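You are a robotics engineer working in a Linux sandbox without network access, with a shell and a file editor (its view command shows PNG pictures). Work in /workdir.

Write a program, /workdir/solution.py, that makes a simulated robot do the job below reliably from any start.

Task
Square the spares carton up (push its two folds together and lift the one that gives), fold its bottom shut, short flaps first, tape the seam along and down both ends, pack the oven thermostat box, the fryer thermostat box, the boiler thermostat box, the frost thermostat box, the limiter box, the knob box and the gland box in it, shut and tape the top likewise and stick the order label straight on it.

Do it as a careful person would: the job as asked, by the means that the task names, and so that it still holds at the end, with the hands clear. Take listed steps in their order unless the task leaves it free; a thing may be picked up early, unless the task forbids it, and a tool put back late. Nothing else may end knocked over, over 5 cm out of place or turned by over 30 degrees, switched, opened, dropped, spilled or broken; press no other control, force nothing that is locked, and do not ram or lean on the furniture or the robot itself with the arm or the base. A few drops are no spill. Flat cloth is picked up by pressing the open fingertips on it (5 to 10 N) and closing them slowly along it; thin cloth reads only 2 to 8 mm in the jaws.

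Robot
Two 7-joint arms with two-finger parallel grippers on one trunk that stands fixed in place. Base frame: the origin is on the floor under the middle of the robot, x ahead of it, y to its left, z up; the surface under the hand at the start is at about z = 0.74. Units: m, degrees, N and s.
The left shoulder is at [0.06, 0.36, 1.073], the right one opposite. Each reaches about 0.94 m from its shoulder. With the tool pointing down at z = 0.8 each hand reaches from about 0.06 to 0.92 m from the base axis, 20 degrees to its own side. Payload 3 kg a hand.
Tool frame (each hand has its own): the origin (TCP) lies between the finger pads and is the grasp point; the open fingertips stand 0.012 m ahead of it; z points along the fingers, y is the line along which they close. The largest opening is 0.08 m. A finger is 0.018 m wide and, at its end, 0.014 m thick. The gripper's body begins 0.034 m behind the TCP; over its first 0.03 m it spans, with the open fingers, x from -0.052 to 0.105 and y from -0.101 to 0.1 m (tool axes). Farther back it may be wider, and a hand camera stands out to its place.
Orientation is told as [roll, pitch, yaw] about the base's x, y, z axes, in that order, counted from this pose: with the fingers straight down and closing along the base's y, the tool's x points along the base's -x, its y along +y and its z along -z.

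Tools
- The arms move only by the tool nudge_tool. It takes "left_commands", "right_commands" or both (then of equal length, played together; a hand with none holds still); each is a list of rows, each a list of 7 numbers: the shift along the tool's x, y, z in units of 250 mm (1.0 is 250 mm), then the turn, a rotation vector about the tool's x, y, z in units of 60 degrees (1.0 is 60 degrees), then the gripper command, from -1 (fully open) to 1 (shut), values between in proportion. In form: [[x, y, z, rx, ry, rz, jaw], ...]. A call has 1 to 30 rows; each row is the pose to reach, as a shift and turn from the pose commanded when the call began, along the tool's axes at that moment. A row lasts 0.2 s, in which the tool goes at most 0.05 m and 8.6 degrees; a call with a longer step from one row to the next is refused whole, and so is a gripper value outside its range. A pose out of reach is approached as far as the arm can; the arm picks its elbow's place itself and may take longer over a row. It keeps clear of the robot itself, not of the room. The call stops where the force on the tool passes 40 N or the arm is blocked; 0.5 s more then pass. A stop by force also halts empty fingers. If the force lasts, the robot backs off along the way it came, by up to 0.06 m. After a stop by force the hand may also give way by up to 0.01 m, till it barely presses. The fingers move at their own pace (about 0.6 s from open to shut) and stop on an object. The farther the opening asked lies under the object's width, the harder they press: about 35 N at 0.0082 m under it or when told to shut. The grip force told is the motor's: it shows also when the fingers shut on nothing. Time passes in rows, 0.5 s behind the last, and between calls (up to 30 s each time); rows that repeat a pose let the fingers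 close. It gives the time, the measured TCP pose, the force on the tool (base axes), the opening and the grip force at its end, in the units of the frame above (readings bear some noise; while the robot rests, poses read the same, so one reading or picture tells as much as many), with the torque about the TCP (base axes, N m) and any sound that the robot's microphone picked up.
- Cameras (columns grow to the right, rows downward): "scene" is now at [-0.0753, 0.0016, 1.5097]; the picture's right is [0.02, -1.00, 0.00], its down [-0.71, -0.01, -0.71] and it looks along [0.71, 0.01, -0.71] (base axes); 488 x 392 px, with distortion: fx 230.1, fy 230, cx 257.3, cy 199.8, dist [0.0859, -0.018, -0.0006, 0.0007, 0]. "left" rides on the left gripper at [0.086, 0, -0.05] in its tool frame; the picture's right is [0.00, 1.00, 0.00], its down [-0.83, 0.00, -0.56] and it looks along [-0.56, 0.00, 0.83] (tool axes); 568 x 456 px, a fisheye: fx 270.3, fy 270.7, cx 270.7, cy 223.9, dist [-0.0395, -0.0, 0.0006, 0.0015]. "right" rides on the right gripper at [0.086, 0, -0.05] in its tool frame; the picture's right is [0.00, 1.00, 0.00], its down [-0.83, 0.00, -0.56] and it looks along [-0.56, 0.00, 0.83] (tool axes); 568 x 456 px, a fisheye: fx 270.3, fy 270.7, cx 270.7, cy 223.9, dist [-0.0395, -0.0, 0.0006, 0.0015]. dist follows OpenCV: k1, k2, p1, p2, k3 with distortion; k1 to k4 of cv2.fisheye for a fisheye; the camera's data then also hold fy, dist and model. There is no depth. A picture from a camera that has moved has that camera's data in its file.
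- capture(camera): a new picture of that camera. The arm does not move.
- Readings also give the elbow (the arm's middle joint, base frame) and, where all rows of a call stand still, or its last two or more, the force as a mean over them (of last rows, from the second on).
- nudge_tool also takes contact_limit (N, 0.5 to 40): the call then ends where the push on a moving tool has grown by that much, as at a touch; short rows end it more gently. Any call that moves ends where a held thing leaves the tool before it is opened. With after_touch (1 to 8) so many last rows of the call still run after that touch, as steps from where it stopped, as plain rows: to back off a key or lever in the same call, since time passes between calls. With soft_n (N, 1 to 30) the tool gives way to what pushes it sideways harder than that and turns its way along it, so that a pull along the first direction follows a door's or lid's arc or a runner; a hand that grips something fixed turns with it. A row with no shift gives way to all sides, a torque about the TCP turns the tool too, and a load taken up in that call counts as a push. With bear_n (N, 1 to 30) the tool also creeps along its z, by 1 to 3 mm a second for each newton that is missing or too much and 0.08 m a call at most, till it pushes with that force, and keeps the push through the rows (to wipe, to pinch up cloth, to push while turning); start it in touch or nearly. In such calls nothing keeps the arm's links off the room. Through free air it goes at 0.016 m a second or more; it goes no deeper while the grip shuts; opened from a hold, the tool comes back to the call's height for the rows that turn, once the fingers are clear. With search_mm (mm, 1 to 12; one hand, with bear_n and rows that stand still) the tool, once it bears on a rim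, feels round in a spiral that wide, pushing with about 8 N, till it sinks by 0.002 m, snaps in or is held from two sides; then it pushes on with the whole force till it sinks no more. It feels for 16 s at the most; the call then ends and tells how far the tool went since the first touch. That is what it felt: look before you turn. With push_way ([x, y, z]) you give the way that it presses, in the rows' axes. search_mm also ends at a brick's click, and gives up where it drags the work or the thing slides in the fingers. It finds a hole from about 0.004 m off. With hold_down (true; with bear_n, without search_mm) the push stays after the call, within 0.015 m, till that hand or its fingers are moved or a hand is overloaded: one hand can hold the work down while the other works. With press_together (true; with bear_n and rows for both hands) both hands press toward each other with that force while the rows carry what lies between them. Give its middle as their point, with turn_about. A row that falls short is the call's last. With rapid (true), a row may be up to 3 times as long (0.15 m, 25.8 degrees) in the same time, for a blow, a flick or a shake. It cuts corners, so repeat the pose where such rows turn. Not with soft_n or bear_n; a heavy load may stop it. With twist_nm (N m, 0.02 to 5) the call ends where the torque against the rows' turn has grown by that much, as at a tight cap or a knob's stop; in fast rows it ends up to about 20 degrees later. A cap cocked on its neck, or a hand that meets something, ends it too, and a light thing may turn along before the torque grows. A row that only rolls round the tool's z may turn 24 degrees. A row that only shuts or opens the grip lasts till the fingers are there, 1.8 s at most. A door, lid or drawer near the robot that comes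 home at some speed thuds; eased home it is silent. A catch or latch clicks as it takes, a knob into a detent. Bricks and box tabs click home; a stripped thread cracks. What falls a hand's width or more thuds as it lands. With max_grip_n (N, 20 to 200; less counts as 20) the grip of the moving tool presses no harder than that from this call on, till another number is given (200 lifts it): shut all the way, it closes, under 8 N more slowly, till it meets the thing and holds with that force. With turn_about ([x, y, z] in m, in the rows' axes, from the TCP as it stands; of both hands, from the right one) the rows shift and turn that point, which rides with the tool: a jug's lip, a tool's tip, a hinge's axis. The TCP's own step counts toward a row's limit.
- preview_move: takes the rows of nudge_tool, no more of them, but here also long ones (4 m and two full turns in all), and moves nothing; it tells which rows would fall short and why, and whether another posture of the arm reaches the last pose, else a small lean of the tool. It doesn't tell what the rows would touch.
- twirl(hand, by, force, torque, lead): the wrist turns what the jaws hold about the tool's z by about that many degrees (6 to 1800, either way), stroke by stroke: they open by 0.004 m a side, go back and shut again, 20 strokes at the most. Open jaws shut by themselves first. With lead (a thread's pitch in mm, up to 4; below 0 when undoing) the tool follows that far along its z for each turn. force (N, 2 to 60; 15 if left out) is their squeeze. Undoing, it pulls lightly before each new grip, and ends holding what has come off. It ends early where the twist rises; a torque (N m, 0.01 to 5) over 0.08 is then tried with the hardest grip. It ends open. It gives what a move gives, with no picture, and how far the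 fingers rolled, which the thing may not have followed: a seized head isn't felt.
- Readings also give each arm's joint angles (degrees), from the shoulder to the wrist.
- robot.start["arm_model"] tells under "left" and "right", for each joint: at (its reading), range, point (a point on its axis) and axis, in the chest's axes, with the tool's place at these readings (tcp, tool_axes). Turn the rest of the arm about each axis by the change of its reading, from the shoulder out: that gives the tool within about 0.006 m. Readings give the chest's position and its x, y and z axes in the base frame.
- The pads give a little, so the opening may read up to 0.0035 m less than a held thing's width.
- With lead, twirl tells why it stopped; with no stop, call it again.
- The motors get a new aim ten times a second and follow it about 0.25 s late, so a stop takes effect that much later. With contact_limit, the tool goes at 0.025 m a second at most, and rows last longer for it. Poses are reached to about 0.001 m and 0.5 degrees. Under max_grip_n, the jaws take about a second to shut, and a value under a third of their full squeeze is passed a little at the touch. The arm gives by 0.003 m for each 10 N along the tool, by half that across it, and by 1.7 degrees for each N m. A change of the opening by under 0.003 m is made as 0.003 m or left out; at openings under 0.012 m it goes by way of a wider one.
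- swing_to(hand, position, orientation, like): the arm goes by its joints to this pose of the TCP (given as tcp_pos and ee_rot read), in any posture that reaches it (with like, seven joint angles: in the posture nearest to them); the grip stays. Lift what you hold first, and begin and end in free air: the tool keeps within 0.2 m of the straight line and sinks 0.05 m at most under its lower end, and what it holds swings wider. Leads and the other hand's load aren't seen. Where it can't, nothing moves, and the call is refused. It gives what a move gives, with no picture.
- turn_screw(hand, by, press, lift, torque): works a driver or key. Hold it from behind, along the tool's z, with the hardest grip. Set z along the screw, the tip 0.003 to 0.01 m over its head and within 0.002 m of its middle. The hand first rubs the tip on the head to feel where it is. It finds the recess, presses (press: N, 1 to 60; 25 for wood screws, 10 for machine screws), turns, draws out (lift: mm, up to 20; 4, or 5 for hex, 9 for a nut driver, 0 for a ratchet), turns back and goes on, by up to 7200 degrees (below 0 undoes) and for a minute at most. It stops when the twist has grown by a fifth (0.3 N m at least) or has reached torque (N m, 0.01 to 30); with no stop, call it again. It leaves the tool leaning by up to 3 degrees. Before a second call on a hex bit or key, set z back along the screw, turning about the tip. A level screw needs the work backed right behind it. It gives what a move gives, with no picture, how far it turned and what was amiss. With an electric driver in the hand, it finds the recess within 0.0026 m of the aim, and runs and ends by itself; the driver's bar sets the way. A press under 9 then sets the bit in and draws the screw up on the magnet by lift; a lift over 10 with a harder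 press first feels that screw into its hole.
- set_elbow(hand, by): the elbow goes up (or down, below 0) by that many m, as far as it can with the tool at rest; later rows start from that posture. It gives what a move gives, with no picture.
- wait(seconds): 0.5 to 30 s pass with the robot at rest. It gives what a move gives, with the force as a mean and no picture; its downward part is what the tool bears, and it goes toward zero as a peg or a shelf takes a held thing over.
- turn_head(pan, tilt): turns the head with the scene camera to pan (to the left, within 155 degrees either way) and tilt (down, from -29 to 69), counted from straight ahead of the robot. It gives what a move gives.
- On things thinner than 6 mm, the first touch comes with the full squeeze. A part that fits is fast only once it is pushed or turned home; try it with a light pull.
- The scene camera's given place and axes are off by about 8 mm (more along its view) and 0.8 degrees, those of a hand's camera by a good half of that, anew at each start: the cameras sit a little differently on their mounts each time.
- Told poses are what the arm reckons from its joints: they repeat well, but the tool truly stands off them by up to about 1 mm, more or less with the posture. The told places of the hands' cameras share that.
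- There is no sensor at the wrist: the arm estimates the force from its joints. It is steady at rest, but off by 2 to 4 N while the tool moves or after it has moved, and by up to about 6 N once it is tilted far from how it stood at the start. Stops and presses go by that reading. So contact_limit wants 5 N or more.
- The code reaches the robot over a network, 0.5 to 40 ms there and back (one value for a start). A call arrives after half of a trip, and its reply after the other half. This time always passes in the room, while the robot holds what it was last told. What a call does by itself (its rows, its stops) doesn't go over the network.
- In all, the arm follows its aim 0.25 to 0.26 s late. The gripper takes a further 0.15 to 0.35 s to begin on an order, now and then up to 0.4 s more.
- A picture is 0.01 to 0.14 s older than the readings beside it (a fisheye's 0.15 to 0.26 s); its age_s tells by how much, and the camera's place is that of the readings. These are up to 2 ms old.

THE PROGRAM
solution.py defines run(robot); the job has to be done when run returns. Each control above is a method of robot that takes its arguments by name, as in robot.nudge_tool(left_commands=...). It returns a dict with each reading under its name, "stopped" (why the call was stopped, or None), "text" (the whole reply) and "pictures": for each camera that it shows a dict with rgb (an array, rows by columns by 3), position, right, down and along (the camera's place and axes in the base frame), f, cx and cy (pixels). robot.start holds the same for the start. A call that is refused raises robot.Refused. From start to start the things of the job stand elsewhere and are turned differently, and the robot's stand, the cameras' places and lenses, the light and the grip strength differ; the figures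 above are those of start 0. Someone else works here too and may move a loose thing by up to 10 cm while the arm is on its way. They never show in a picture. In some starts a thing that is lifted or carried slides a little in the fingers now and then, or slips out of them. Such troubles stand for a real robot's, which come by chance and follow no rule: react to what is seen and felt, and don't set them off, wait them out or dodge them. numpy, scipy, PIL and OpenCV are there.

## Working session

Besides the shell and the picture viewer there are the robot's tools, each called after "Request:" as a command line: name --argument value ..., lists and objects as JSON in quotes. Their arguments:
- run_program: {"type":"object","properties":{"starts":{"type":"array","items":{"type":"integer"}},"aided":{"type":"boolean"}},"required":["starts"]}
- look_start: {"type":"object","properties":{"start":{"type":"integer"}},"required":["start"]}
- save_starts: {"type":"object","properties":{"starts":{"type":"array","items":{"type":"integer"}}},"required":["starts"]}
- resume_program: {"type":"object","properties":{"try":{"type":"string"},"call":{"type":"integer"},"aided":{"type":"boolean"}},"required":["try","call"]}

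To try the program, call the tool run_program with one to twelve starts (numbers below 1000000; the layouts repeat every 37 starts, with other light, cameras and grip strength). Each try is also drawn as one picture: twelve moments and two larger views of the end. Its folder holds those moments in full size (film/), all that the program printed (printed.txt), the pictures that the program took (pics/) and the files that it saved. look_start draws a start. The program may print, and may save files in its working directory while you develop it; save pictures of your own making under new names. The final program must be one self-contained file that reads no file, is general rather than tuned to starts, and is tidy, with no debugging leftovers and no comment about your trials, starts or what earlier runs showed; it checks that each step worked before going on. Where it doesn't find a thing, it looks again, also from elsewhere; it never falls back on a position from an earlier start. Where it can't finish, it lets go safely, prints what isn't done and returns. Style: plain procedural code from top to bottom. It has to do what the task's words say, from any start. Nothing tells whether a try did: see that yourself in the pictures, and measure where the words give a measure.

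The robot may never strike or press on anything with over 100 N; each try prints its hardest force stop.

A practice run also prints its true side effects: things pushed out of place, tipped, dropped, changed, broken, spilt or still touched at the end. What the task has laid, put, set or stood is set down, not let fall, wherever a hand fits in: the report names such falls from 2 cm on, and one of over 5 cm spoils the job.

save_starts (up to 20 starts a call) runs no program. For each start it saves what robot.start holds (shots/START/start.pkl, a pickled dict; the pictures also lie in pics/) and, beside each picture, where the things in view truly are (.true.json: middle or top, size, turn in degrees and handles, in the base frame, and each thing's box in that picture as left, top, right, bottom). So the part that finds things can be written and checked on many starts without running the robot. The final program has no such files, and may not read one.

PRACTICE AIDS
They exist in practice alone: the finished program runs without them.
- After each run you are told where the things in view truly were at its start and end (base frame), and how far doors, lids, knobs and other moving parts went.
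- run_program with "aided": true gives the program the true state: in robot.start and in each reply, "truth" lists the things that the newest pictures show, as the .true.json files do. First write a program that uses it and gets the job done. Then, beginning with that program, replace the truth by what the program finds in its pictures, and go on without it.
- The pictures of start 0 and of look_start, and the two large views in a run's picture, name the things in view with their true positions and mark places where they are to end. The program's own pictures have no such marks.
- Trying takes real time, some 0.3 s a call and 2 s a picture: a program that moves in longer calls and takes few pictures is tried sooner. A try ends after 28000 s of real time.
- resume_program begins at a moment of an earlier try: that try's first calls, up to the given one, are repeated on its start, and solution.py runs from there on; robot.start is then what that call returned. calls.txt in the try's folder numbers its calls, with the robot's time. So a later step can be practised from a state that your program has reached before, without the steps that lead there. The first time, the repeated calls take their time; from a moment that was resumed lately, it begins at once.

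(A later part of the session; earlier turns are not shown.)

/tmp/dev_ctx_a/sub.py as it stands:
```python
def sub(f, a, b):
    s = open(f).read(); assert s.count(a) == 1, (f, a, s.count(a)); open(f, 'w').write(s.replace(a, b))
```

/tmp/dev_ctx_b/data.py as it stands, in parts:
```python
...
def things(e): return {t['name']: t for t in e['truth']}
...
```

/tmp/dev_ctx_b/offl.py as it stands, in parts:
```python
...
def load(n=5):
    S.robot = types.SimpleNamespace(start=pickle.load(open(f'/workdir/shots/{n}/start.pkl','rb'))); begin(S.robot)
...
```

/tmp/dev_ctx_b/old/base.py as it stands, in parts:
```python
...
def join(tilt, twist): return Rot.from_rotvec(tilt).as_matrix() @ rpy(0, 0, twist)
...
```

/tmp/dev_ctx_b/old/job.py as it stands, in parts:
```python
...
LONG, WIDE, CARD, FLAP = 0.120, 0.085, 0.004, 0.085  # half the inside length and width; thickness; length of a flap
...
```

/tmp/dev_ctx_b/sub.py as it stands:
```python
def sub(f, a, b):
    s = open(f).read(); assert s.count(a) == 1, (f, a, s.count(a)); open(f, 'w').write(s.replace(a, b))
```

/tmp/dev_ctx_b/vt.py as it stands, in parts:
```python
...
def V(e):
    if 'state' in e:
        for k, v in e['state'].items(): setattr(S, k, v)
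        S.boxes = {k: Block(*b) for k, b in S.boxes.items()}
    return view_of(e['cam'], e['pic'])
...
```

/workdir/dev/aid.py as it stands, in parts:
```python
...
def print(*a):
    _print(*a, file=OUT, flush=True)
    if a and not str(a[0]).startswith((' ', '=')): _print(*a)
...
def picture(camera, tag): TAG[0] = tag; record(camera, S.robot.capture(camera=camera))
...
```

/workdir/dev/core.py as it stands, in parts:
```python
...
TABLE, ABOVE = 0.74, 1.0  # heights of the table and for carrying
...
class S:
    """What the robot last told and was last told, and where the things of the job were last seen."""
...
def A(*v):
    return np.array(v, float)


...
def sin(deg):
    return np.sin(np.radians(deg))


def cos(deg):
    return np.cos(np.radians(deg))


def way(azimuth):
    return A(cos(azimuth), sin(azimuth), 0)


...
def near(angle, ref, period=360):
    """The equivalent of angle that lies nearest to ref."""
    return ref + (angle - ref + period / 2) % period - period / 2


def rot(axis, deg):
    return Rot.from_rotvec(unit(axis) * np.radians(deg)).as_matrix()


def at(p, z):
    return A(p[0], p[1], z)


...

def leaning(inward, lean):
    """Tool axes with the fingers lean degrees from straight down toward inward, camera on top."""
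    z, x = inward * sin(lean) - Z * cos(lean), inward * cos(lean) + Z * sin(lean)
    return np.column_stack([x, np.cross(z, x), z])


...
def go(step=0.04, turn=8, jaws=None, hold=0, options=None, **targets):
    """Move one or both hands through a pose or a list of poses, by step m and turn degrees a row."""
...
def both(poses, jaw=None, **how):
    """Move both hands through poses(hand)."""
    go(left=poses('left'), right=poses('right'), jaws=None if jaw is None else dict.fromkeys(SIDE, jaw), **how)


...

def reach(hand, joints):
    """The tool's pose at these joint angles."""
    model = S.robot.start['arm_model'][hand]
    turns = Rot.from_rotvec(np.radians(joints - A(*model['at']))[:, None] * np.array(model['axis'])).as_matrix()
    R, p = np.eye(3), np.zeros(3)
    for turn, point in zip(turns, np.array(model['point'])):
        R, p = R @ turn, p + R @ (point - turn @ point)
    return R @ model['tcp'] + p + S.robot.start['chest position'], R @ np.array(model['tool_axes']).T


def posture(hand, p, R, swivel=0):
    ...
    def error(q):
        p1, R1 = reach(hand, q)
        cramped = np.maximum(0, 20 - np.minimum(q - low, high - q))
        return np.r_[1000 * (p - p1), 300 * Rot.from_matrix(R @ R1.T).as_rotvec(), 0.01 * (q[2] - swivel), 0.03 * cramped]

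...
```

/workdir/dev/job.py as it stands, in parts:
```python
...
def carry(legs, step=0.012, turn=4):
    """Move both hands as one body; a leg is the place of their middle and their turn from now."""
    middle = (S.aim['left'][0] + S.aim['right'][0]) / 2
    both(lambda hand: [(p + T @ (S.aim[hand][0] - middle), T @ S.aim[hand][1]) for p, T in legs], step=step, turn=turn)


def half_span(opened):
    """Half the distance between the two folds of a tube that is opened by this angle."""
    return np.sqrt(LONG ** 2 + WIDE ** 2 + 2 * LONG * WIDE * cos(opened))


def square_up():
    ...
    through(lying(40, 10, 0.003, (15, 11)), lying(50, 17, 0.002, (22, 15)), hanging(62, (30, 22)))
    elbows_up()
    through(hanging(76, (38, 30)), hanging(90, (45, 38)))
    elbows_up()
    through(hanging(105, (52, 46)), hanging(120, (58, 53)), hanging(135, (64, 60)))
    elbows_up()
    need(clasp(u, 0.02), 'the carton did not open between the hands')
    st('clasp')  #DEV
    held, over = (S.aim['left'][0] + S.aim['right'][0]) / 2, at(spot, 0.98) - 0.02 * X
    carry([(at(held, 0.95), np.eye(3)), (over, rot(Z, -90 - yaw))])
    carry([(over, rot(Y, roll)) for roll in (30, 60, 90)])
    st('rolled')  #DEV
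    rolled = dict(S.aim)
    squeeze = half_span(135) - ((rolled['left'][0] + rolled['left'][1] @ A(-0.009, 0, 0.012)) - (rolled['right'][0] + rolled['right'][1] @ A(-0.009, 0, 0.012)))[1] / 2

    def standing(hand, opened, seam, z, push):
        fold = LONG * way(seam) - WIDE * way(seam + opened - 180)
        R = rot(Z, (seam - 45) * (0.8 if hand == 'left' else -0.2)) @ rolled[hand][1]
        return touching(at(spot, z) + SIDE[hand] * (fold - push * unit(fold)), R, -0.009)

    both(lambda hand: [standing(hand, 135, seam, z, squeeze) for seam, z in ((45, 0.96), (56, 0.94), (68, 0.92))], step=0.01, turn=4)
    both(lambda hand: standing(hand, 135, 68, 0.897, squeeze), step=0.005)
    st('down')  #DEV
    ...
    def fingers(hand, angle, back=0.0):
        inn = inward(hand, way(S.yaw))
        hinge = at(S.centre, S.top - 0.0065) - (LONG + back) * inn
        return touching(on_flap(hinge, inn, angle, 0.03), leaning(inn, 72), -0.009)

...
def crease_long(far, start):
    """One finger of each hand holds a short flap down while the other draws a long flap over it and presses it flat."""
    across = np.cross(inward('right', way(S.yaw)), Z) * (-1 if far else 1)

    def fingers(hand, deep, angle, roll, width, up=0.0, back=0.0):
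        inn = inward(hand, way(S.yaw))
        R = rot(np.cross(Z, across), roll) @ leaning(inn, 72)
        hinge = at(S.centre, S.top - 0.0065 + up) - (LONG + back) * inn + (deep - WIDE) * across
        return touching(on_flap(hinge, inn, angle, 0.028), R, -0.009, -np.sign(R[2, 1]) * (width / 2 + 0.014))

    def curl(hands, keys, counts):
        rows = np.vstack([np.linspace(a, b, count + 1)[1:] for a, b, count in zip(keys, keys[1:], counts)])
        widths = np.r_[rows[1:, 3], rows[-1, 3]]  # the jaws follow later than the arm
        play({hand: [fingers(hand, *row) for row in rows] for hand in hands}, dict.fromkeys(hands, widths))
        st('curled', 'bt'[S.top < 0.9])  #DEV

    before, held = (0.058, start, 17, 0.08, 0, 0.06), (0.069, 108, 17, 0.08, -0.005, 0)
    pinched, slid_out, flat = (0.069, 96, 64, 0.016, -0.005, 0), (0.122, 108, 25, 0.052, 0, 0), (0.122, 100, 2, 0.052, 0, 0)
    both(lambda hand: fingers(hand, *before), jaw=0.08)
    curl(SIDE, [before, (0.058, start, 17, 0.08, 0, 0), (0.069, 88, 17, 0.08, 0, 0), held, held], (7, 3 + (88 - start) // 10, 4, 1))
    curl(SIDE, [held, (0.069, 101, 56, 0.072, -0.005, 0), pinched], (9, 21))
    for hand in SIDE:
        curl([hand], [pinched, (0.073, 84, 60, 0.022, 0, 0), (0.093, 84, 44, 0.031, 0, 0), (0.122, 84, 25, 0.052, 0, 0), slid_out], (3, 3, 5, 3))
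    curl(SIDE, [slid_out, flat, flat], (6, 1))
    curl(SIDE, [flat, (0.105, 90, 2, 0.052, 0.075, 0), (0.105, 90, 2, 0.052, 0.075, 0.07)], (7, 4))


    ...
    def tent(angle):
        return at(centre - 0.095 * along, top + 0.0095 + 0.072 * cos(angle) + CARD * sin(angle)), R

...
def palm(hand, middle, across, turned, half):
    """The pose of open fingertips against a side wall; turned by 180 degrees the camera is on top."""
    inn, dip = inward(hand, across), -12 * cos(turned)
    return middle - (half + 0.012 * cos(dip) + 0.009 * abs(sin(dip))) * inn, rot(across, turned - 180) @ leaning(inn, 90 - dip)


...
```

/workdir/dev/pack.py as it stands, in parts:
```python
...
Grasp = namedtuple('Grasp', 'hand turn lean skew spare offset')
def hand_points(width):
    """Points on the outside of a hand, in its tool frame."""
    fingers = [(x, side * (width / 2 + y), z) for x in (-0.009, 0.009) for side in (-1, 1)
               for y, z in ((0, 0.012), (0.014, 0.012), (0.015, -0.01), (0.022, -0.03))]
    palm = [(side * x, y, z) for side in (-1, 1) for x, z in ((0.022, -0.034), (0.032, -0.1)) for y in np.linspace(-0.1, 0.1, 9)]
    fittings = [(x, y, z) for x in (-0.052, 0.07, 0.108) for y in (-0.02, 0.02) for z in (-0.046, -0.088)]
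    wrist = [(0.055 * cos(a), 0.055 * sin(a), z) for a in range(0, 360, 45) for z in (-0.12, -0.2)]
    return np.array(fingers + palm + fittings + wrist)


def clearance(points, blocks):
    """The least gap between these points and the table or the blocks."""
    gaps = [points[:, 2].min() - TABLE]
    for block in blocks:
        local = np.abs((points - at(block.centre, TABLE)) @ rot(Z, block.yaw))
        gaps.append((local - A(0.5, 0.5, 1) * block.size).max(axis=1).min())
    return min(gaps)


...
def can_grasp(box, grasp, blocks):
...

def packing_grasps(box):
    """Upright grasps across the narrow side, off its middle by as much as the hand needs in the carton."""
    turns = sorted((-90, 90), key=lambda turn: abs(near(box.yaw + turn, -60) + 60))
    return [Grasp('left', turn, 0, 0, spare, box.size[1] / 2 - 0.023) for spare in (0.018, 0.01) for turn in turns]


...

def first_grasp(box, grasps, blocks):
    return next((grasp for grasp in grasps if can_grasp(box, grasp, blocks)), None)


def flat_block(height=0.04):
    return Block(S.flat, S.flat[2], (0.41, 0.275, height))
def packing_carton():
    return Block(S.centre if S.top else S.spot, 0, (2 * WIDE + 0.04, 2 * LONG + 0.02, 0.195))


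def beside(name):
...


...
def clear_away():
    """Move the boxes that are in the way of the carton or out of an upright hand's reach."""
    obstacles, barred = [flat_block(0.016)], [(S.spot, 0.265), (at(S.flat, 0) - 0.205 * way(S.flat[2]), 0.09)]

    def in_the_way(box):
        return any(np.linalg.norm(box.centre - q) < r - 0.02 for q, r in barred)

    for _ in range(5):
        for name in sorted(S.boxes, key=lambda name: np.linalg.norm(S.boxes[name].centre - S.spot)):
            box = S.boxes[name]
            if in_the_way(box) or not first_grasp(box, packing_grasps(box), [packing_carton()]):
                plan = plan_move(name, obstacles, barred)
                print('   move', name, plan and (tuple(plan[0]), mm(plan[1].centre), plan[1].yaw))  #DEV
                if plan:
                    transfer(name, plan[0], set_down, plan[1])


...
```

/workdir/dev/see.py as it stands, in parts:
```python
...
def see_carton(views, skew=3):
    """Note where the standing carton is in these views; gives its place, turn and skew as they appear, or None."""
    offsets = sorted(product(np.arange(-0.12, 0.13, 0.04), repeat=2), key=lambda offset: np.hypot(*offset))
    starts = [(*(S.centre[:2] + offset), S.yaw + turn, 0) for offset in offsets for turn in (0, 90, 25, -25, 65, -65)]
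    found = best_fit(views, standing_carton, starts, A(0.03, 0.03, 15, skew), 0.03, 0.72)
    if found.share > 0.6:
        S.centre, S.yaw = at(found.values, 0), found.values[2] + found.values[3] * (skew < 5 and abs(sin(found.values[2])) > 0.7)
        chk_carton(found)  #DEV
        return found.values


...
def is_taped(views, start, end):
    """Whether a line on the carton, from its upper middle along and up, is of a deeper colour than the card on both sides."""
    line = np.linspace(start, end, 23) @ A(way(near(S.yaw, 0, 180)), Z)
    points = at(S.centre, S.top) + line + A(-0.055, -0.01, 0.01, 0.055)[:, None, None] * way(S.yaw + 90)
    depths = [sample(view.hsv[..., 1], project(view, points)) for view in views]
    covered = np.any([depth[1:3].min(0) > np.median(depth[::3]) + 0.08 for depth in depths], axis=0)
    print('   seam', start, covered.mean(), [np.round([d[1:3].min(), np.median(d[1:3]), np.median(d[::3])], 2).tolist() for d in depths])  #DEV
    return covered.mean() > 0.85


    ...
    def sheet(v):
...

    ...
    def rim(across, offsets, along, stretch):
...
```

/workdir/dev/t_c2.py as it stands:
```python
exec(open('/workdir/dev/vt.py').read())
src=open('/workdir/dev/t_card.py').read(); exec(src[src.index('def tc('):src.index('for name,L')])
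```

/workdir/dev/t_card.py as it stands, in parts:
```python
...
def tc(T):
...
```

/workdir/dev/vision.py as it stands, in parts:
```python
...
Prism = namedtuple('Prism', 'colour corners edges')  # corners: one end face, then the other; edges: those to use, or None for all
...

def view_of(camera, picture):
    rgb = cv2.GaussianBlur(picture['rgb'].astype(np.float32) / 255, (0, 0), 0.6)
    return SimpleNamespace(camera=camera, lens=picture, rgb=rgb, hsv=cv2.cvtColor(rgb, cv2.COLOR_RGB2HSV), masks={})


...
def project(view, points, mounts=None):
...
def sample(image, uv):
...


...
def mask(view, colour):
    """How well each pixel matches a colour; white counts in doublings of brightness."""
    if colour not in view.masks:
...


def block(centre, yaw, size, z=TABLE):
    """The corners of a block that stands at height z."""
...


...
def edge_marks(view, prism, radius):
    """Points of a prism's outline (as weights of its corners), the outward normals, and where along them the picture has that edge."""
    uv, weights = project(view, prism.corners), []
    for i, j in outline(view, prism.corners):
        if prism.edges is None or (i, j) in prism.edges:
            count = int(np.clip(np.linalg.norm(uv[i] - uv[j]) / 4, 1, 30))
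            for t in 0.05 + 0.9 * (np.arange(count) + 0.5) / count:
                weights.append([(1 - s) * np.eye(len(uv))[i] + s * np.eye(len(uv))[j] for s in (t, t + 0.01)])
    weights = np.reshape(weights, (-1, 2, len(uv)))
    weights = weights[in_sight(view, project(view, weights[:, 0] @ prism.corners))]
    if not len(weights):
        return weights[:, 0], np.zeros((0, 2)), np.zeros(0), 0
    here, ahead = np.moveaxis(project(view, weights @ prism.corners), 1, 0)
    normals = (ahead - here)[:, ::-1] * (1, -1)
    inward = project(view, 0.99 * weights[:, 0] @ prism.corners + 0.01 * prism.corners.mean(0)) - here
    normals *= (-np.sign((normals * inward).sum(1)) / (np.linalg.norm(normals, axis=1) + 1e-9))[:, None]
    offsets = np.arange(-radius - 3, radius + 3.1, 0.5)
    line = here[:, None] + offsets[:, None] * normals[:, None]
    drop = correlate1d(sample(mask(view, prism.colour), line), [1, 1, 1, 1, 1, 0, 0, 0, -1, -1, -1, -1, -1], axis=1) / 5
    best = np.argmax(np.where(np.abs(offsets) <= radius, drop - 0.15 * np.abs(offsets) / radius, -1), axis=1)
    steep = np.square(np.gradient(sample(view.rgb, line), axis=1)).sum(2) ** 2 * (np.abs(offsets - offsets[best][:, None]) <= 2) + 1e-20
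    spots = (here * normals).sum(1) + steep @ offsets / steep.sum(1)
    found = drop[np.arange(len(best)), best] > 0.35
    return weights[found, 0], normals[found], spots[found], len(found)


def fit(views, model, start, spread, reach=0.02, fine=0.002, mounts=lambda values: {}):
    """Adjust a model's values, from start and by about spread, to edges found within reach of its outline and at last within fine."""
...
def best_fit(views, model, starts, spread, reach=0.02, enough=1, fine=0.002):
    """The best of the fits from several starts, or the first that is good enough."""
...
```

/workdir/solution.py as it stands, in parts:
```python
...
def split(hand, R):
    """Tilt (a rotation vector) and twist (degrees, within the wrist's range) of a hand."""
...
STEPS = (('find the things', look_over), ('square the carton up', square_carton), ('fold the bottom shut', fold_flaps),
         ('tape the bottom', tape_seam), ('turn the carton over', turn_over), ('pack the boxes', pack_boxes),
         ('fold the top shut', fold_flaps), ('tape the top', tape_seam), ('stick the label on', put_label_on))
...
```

```bash
cd /workdir/dev; cat > e1.py <<'E'
from sub import sub
sub('see.py','''    starts = [(*(S.centre[:2] + offset), S.yaw + turn, 0) for offset in offsets for turn in (0, 90, 25, -25, 65, -65)]
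    found = best_fit(views, standing_carton, starts, A(0.03, 0.03, 15, skew), 0.03, 0.72)
    if found.share > 0.6:''','''    turns = [(0, 0), (0, skew), (0, -skew)] + [(turn, 0) for turn in (90, 25, -25, 65, -65)]
    starts = [(*(S.centre[:2] + offset), S.yaw + turn, slant) for offset in offsets for turn, slant in turns]
    found = best_fit(views, standing_carton, starts, A(0.03, 0.03, 15, skew), 0.03, 0.81, 0.008)
    if found.share > 0.65:''')
sub('see.py',"[np.round([d[1:3].min(), np.median(d[1:3]), np.median(d[::3])], 2).tolist() for d in depths]","*[f'{d[1:3].min():.2f}/{np.median(d[::3]):.2f}' for d in depths]")
E
PYTHONPATH=. python3 e1.py; cat > t_z.py <<'E'
exec(open('/workdir/dev/t_c2.py').read())
for r,i,sk in (('113_start92',89,3),('113_start9',20,15),('113_start9',22,3),('113_start9',25,15)):
    L=pickle.load(open(f'/workdir/runs/{r}/log.pkl','rb'))
    vs=[V(L[i]),V(L[i+1])]; t=tc({**things(L[i]),**things(L[i+1])}); t0=time.time(); print(t,see_carton(vs,sk),time.time()-t0)
ims=[]
for r,idx in (('107_start9',(115,116,117)),('092_start14',(86,88,90))):
    L=pickle.load(open(f'/workdir/runs/{r}/log.pkl','rb'))
    for i in idx:
        ims.append(L[i]['pic']['rgb'][...,::-1]); print(r,i,L[i]['tag'],things(L[i]).get('red tape gun'))
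sheet(ims,3,500)
E
python3 t_z.py
```

```text
(array([0.634, 0.003, 0.   ]), 0.0, 89.9) [  0.634   0.001 359.761   0.178] 0.03896903991699219
(array([0.633, 0.068, 0.   ]), -92.0, 102.9) [ 0.633  0.068 87.636 12.569] 0.03708624839782715
(array([0.642, 0.077, 0.   ]), -130.0, 101.6) [ 0.642  0.078 50.407 10.843] 0.2121598720550537
(array([0.642, 0.077, 0.   ]), -130.0, 101.6) [ 0.642  0.078 50.475 11.254] 0.03690838813781738
107_start9 115 find_carton {'name': 'red tape gun', 'centre': [0.703, -0.296, 0.786], 'size': [0.307, 0.125, 0.058], 'yaw': 4.0, 'tilt': 90, 'foot_top_z': [0.706, 0.865], 'handles': [[0.613, -0.302, 0.758]]}
107_start9 116 find_carton {'name': 'red tape gun', 'centre': [0.703, -0.296, 0.786], 'size': [0.307, 0.125, 0.058], 'yaw': 4.0, 'tilt': 90, 'foot_top_z': [0.706, 0.865], 'handles': [[0.613, -0.302, 0.758]]}
107_start9 117 find_gun {'name': 'red tape gun', 'centre': [0.703, -0.296, 0.786], 'size': [0.307, 0.125, 0.058], 'yaw': 4.0, 'tilt': 90, 'foot_top_z': [0.706, 0.865], 'handles': [[0.613, -0.302, 0.758]]}
092_start14 86 find_carton {'name': 'red tape gun', 'centre': [0.916, -0.19, 0.767], 'size': [0.307, 0.125, 0.058], 'yaw': 131.0, 'tilt': 176, 'foot_top_z': [0.727, 0.808], 'handles': [[0.965, -0.271, 0.761]]}
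092_start14 88 take_gun {'name': 'red tape gun', 'centre': [0.916, -0.19, 0.767], 'size': [0.307, 0.125, 0.058], 'yaw': 131.0, 'tilt': 176, 'foot_top_z': [0.727, 0.808], 'handles': [[0.965, -0.271, 0.761]]}
092_start14 90 find_on_right None
```

View /workdir/view/a.png

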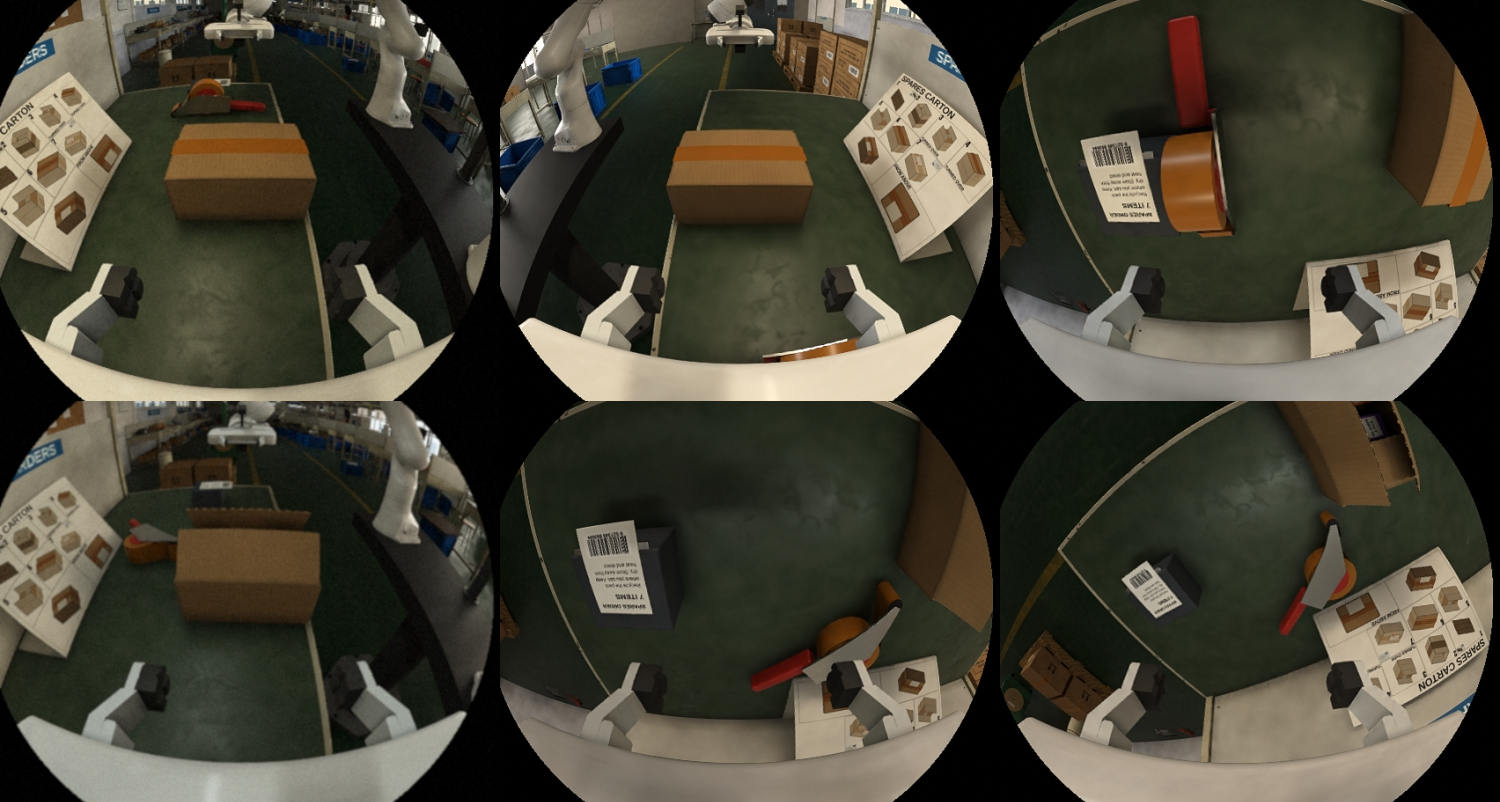

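```bash
cd /workdir/dev; cat > b.py <<'E'
#!/usr/bin/env python3
# b.py : the final build
import ast, re, builtins
src = open('/workdir/dev/head.py').read() + ''.join(l for f in 'core vision see job pack gun label steps'.split() for l in open(f'/workdir/dev/{f}.py') if '#DEV' not in l)
open('/workdir/solution.py', 'w').write(src); tree = ast.parse(src)
loads = {n.id for n in ast.walk(tree) if isinstance(n, ast.Name) and isinstance(n.ctx, ast.Load)}
top = set()
for n in tree.body:
    if isinstance(n, (ast.FunctionDef, ast.ClassDef)): top.add(n.name)
    elif isinstance(n, ast.Assign): top |= {x.id for t in n.targets for x in ast.walk(t) if isinstance(x, ast.Name)}
    elif isinstance(n, (ast.Import, ast.ImportFrom)): top |= {a.asname or a.name for a in n.names}
print('unused', top - loads - {'run'})
for f in tree.body:
    if isinstance(f, ast.FunctionDef):
        st = {n.id for n in ast.walk(f) if isinstance(n, ast.Name) and isinstance(n.ctx, ast.Store)} | {n.arg for n in ast.walk(f) if isinstance(n, ast.arg)} | {n.name for n in ast.walk(f) if isinstance(n, (ast.FunctionDef, ast.ExceptHandler)) and n is not f and n.name}
        ld = {n.id for n in ast.walk(f) if isinstance(n, ast.Name) and isinstance(n.ctx, ast.Load)}
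        for what, names in (('unused', st - ld - {'_'}), ('shadows', st & (top | set(dir(builtins))) - {'_'}), ('undefined', ld - st - top - set(dir(builtins)))):
            if names: print(f.name, what, names)
print(len(src.splitlines()), 'lines; longest', max(map(len, src.splitlines())), '; over 140:', sum(len(l) > 140 for l in src.splitlines()))
E
chmod +x b.py; cat > head.py <<'E'
"""Make up the spares carton, pack the seven boxes in it, tape it shut and label it.

The steps are listed in STEPS at the end. Things are found by fitting their outlines to the pictures. Each step checks
its own work, and is begun again from a fresh look when something has slipped or been moved. Units: m and degrees.
"""
E
./b.py
```

```text
unused set()
way shadows {'azimuth'}
leaning shadows {'inward'}
edge_marks shadows {'inward'}
fit shadows {'reach'}
best_fit shadows {'reach'}
around shadows {'reach'}
square_up shadows {'over'}
hand_points shadows {'palm'}
clearance shadows {'block'}
1583 lines; longest 167 ; over 140: 14
```

```bash
cd /workdir/dev; cat > e1.py <<'E'
from sub import sub
sub('core.py','''def way(azimuth):
    return A(cos(azimuth), sin(azimuth), 0)''','''def way(bearing):
    return A(cos(bearing), sin(bearing), 0)''')
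sub('core.py','''def leaning(inward, lean):
    """Tool axes with the fingers lean degrees from straight down toward inward, camera on top."""
    z, x = inward * sin(lean) - Z * cos(lean), inward * cos(lean) + Z * sin(lean)''','''def leaning(toward, lean):
    """Tool axes with the fingers lean degrees from straight down toward a direction, camera on top."""
    z, x = toward * sin(lean) - Z * cos(lean), toward * cos(lean) + Z * sin(lean)''')
sub('core.py','def reach(hand, joints):','def pose_at(hand, joints):')
sub('core.py','p1, R1 = reach(hand, q)','p1, R1 = pose_at(hand, q)')
sub('vision.py','''    inward = project(view, 0.99''','''    inside = project(view, 0.99''')
sub('vision.py','(normals * inward).sum(1)','(normals * inside).sum(1)')
sub('job.py','''    held, over = (S.aim['left'][0] + S.aim['right'][0]) / 2, at(spot, 0.98) - 0.02 * X
    carry([(at(held, 0.95), np.eye(3)), (over, rot(Z, -90 - yaw))])
    carry([(over, rot(Y, roll)) for roll in (30, 60, 90)])''','''    held, aloft = (S.aim['left'][0] + S.aim['right'][0]) / 2, at(spot, 0.98) - 0.02 * X
    carry([(at(held, 0.95), np.eye(3)), (aloft, rot(Z, -90 - yaw))])
    carry([(aloft, rot(Y, roll)) for roll in (30, 60, 90)])''')
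sub('job.py','''    squeeze = half_span(135) - ((rolled['left'][0] + rolled['left'][1] @ A(-0.009, 0, 0.012)) - (rolled['right'][0] + rolled['right'][1] @ A(-0.009, 0, 0.012)))[1] / 2
''','''    tips = {hand: p + R @ A(-0.009, 0, 0.012) for hand, (p, R) in rolled.items()}
    squeeze = half_span(135) - (tips['left'] - tips['right'])[1] / 2
''')
sub('pack.py','    palm = [(side','    body = [(side')
sub('pack.py','fingers + palm + fittings','fingers + body + fittings')
sub('pack.py','''    for block in blocks:
        local = np.abs((points - at(block.centre, TABLE)) @ rot(Z, block.yaw))
        gaps.append((local - A(0.5, 0.5, 1) * block.size).max(axis=1).min())''','''    for centre, yaw, size in blocks:
        local = np.abs((points - at(centre, TABLE)) @ rot(Z, yaw))
        gaps.append((local - A(0.5, 0.5, 1) * size).max(axis=1).min())''')
E
PYTHONPATH=. python3 e1.py; ./b.py; awk 'length>140{print FILENAME": "FNR": "$0}' core.py vision.py see.py job.py pack.py gun.py label.py steps.py | grep -v "#DEV"
```

```text
unused set()
1584 lines; longest 162 ; over 140: 13
vision.py: 163:         marks = [(view, k, radius, *edge_marks(view, prism, radius)) for view, radius in zip(views, radii) for k, prism in enumerate(model(values))]
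vision.py: 168:             values = values - spread * np.linalg.solve(slopes.T * trust @ slopes + np.eye(len(values)), slopes.T @ (trust * miss) + (values - start) / spread)
vision.py: 192:         inner, outer = (cv2.GaussianBlur(seen * sample(mask(view, colour), uv), (0, 0), sigma) / (cv2.GaussianBlur(seen, (0, 0), sigma) + 1e-6)
see.py: 11:         prisms += [Prism('card', long, rim + [(0, 1), (4, 5)]), Prism('card', short - 0.006 * np.outer([0, 0, 1, 1] * 2, Z), [(2, 3), (6, 7)])]
see.py: 25:     spread = np.r_[0.02, 0.02, 3, np.ravel([A(0.003, 0.003, 0.005, 0.005, 0.005, 0.005) * (2 if camera == 'scene' else 1) for camera in cameras])]
see.py: 26:     found = fit(views, flat_carton, np.r_[flat, np.zeros(6 * len(cameras))], spread, 0.035, mounts=lambda v: dict(zip(cameras, v[3:].reshape(-1, 6))))
see.py: 73:         return [Prism('card', np.vstack([end - (LONG - 0.003) * along, end + (LONG - 0.003) * along]), [(0, 1), (2, 3), (4, 5), (6, 7), (1, 5), (2, 6)])]
see.py: 222:     return A(rim(X, np.arange(0.34, 0.6, 0.005), Y, np.arange(-0.4, 0.45, 0.01)), rim(Y, np.arange(0.42, 0.8, 0.005), X, np.arange(0.52, 0.9, 0.01)), 0)
job.py: 140:         curl([hand], [pinched, (0.073, 84, 60, 0.022, 0, 0), (0.093, 84, 44, 0.031, 0, 0), (0.122, 84, 25, 0.052, 0, 0), slid_out], (3, 3, 5, 3))
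job.py: 173:     go(left=[(at(S.aim['left'][0], max(S.aim['left'][0][2], top + 0.14)), S.aim['left'][1]), (tent(0)[0] + 0.04 * Z, R)], jaws={'left': 0.08})
job.py: 191:     both(lambda hand: [palm(hand, at(S.centre, z + up), line, turned, wall + gap) for up, gap in ((0.1, 0.012 + turned / 4000), (0, 0.012))], step=0.02)
job.py: 215:     both(lambda hand: [palm(hand, at(p, z), across, 0, half) for p, z, across in ((S.centre, 0.86, line), (S.centre, 0.96, line), (S.spot, 0.96, Y))], step=0.012)
pack.py: 98:             if can_grasp(moved, grasp._replace(skew=0), others + obstacles) and first_grasp(moved, packing_grasps(moved), others + [packing_carton()]):
```

```bash
cd /workdir/dev; cat > e1.py <<'E'
from sub import sub
sub('vision.py','''*edge_marks(view, prism, radius)) for view, radius in zip(views, radii) for k''','''*edge_marks(view, prism, radius))
                 for view, radius in zip(views, radii) for k''')
sub('vision.py','''            values = values - spread * np.linalg.solve(slopes.T * trust @ slopes + np.eye(len(values)), slopes.T @ (trust * miss) + (values - start) / spread)
''','''            pull = slopes.T @ (trust * miss) + (values - start) / spread
            values = values - spread * np.linalg.solve(slopes.T * trust @ slopes + np.eye(len(values)), pull)
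''')
sub('vision.py','''        inner, outer = (cv2.GaussianBlur(seen * sample(mask(view, colour), uv), (0, 0), sigma) / (cv2.GaussianBlur(seen, (0, 0), sigma) + 1e-6)
                        for sigma in (size / 0.016, size / 0.006))
        match = match + (inner - outer) * cv2.GaussianBlur(seen, (0, 0), size / 0.016)
''','''        shown = seen * sample(mask(view, colour), uv)
        inner, outer = (blur(shown, sigma) / (blur(seen, sigma) + 1e-6) for sigma in (size / 0.016, size / 0.006))
        match = match + (inner - outer) * blur(seen, size / 0.016)
''')
sub('vision.py','''def view_of(camera, picture):
    rgb = cv2.GaussianBlur(picture['rgb'].astype(np.float32) / 255, (0, 0), 0.6)
''','''def blur(image, sigma):
    return cv2.GaussianBlur(image, (0, 0), sigma)


def view_of(camera, picture):
    rgb = blur(picture['rgb'].astype(np.float32) / 255, 0.6)
''')
sub('see.py','''        prisms += [Prism('card', long, rim + [(0, 1), (4, 5)]), Prism(''','''        prisms += [Prism('card', long, rim + [(0, 1), (4, 5)]),
                   Prism(''')
sub('see.py','''    spread = np.r_[0.02, 0.02, 3, np.ravel([A(0.003, 0.003, 0.005, 0.005, 0.005, 0.005) * (2 if camera == 'scene' else 1) for camera in cameras])]
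    found = fit(views, flat_carton, np.r_[flat, np.zeros(6 * len(cameras))], spread, 0.035, mounts=lambda v: dict(zip(cameras, v[3:].reshape(-1, 6))))
''','''    loose = np.outer([2 if camera == 'scene' else 1 for camera in cameras], (0.003, 0.003, 0.005, 0.005, 0.005, 0.005)).ravel()
    found = fit(views, flat_carton, np.r_[flat, 0 * loose], np.r_[0.02, 0.02, 3, loose], 0.035,
                mounts=lambda v: dict(zip(cameras, v[3:].reshape(-1, 6))))
''')
sub('see.py','''        return [Prism('card', np.vstack([end - (LONG - 0.003) * along, end + (LONG - 0.003) * along]), [(0, 1), (2, 3), (4, 5), (6, 7), (1, 5), (2, 6)])]
''','''        corners = np.vstack([end + side * (LONG - 0.003) * along for side in (-1, 1)])
        return [Prism('card', corners, [(0, 1), (2, 3), (4, 5), (6, 7), (1, 5), (2, 6)])]
''')
sub('see.py','''    return A(rim(X, np.arange(0.34, 0.6, 0.005), Y, np.arange(-0.4, 0.45, 0.01)), rim(Y''','''    return A(rim(X, np.arange(0.34, 0.6, 0.005), Y, np.arange(-0.4, 0.45, 0.01)),
             rim(Y''')
sub('job.py','''        curl([hand], [pinched, (0.073, 84, 60, 0.022, 0, 0), (0.093, 84, 44, 0.031, 0, 0), (0.122, 84, 25, 0.052, 0, 0), slid_out], (3, 3, 5, 3))
''','''        curl([hand], [pinched, *sliding, slid_out], (3, 3, 5, 3))
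''')
sub('job.py','''    both(lambda hand: fingers(hand, *before), jaw=0.08)
''','''    sliding = (0.073, 84, 60, 0.022, 0, 0), (0.093, 84, 44, 0.031, 0, 0), (0.122, 84, 25, 0.052, 0, 0)
    both(lambda hand: fingers(hand, *before), jaw=0.08)
''')
sub('job.py','''    go(left=[(at(S.aim['left'][0], max(S.aim['left'][0][2], top + 0.14)), S.aim['left'][1]), (tent(0)[0] + 0.04 * Z, R)], jaws={'left': 0.08})
''','''    here, turned = S.aim['left']
    go(left=[(at(here, max(here[2], top + 0.14)), turned), (tent(0)[0] + 0.04 * Z, R)], jaws={'left': 0.08})
''')
sub('job.py','''    both(lambda hand: [palm(hand, at(S.centre, z + up), line, turned, wall + gap) for up, gap in ((0.1, 0.012 + turned / 4000), (0, 0.012))], step=0.02)
''','''    descent = (0.1, 0.012 + turned / 4000), (0, 0.012)
    both(lambda hand: [palm(hand, at(S.centre, z + up), line, turned, wall + gap) for up, gap in descent], step=0.02)
''')
sub('job.py','''    both(lambda hand: [palm(hand, at(p, z), across, 0, half) for p, z, across in ((S.centre, 0.86, line), (S.centre, 0.96, line), (S.spot, 0.96, Y))], step=0.012)
''','''    lift = (S.centre, 0.86, line), (S.centre, 0.96, line), (S.spot, 0.96, Y)
    both(lambda hand: [palm(hand, at(p, z), across, 0, half) for p, z, across in lift], step=0.012)
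''')
sub('pack.py','''others + obstacles) and first_grasp(moved, packing_grasps(moved), others + [packing_carton()]):''','''others + obstacles) and packing_grasp(moved, others):''')
sub('pack.py','''def packing_grasps(box):
    """Upright grasps across the narrow side, off its middle by as much as the hand needs in the carton."""
    turns = sorted((-90, 90), key=lambda turn: abs(near(box.yaw + turn, -60) + 60))
    return [Grasp('left', turn, 0, 0, spare, box.size[1] / 2 - 0.023) for spare in (0.018, 0.01) for turn in turns]
''','''def packing_grasp(box, others):
    """An upright grasp across the narrow side, off its middle by as much as the hand needs in the carton, or None."""
    turns = sorted((-90, 90), key=lambda turn: abs(near(box.yaw + turn, -60) + 60))
    grasps = (Grasp('left', turn, 0, 0, spare, box.size[1] / 2 - 0.023) for spare in (0.018, 0.01) for turn in turns)
    return next((grasp for grasp in grasps if can_grasp(box, grasp, others + [packing_carton()])), None)
''')
sub('pack.py','''def first_grasp(box, grasps, blocks):
    return next((grasp for grasp in grasps if can_grasp(box, grasp, blocks)), None)


''','')
sub('pack.py','not first_grasp(box, packing_grasps(box), [packing_carton()]):','not packing_grasp(box, []):')
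sub('pack.py','''        box = S.boxes[name]
        grasp = first_grasp(box, packing_grasps(box), beside(name) + [packing_carton()])
''','''        grasp = packing_grasp(S.boxes[name], beside(name))
''')
E
PYTHONPATH=. python3 e1.py; ./b.py
```

```text
unused set()
1594 lines; longest 140 ; over 140: 0
```

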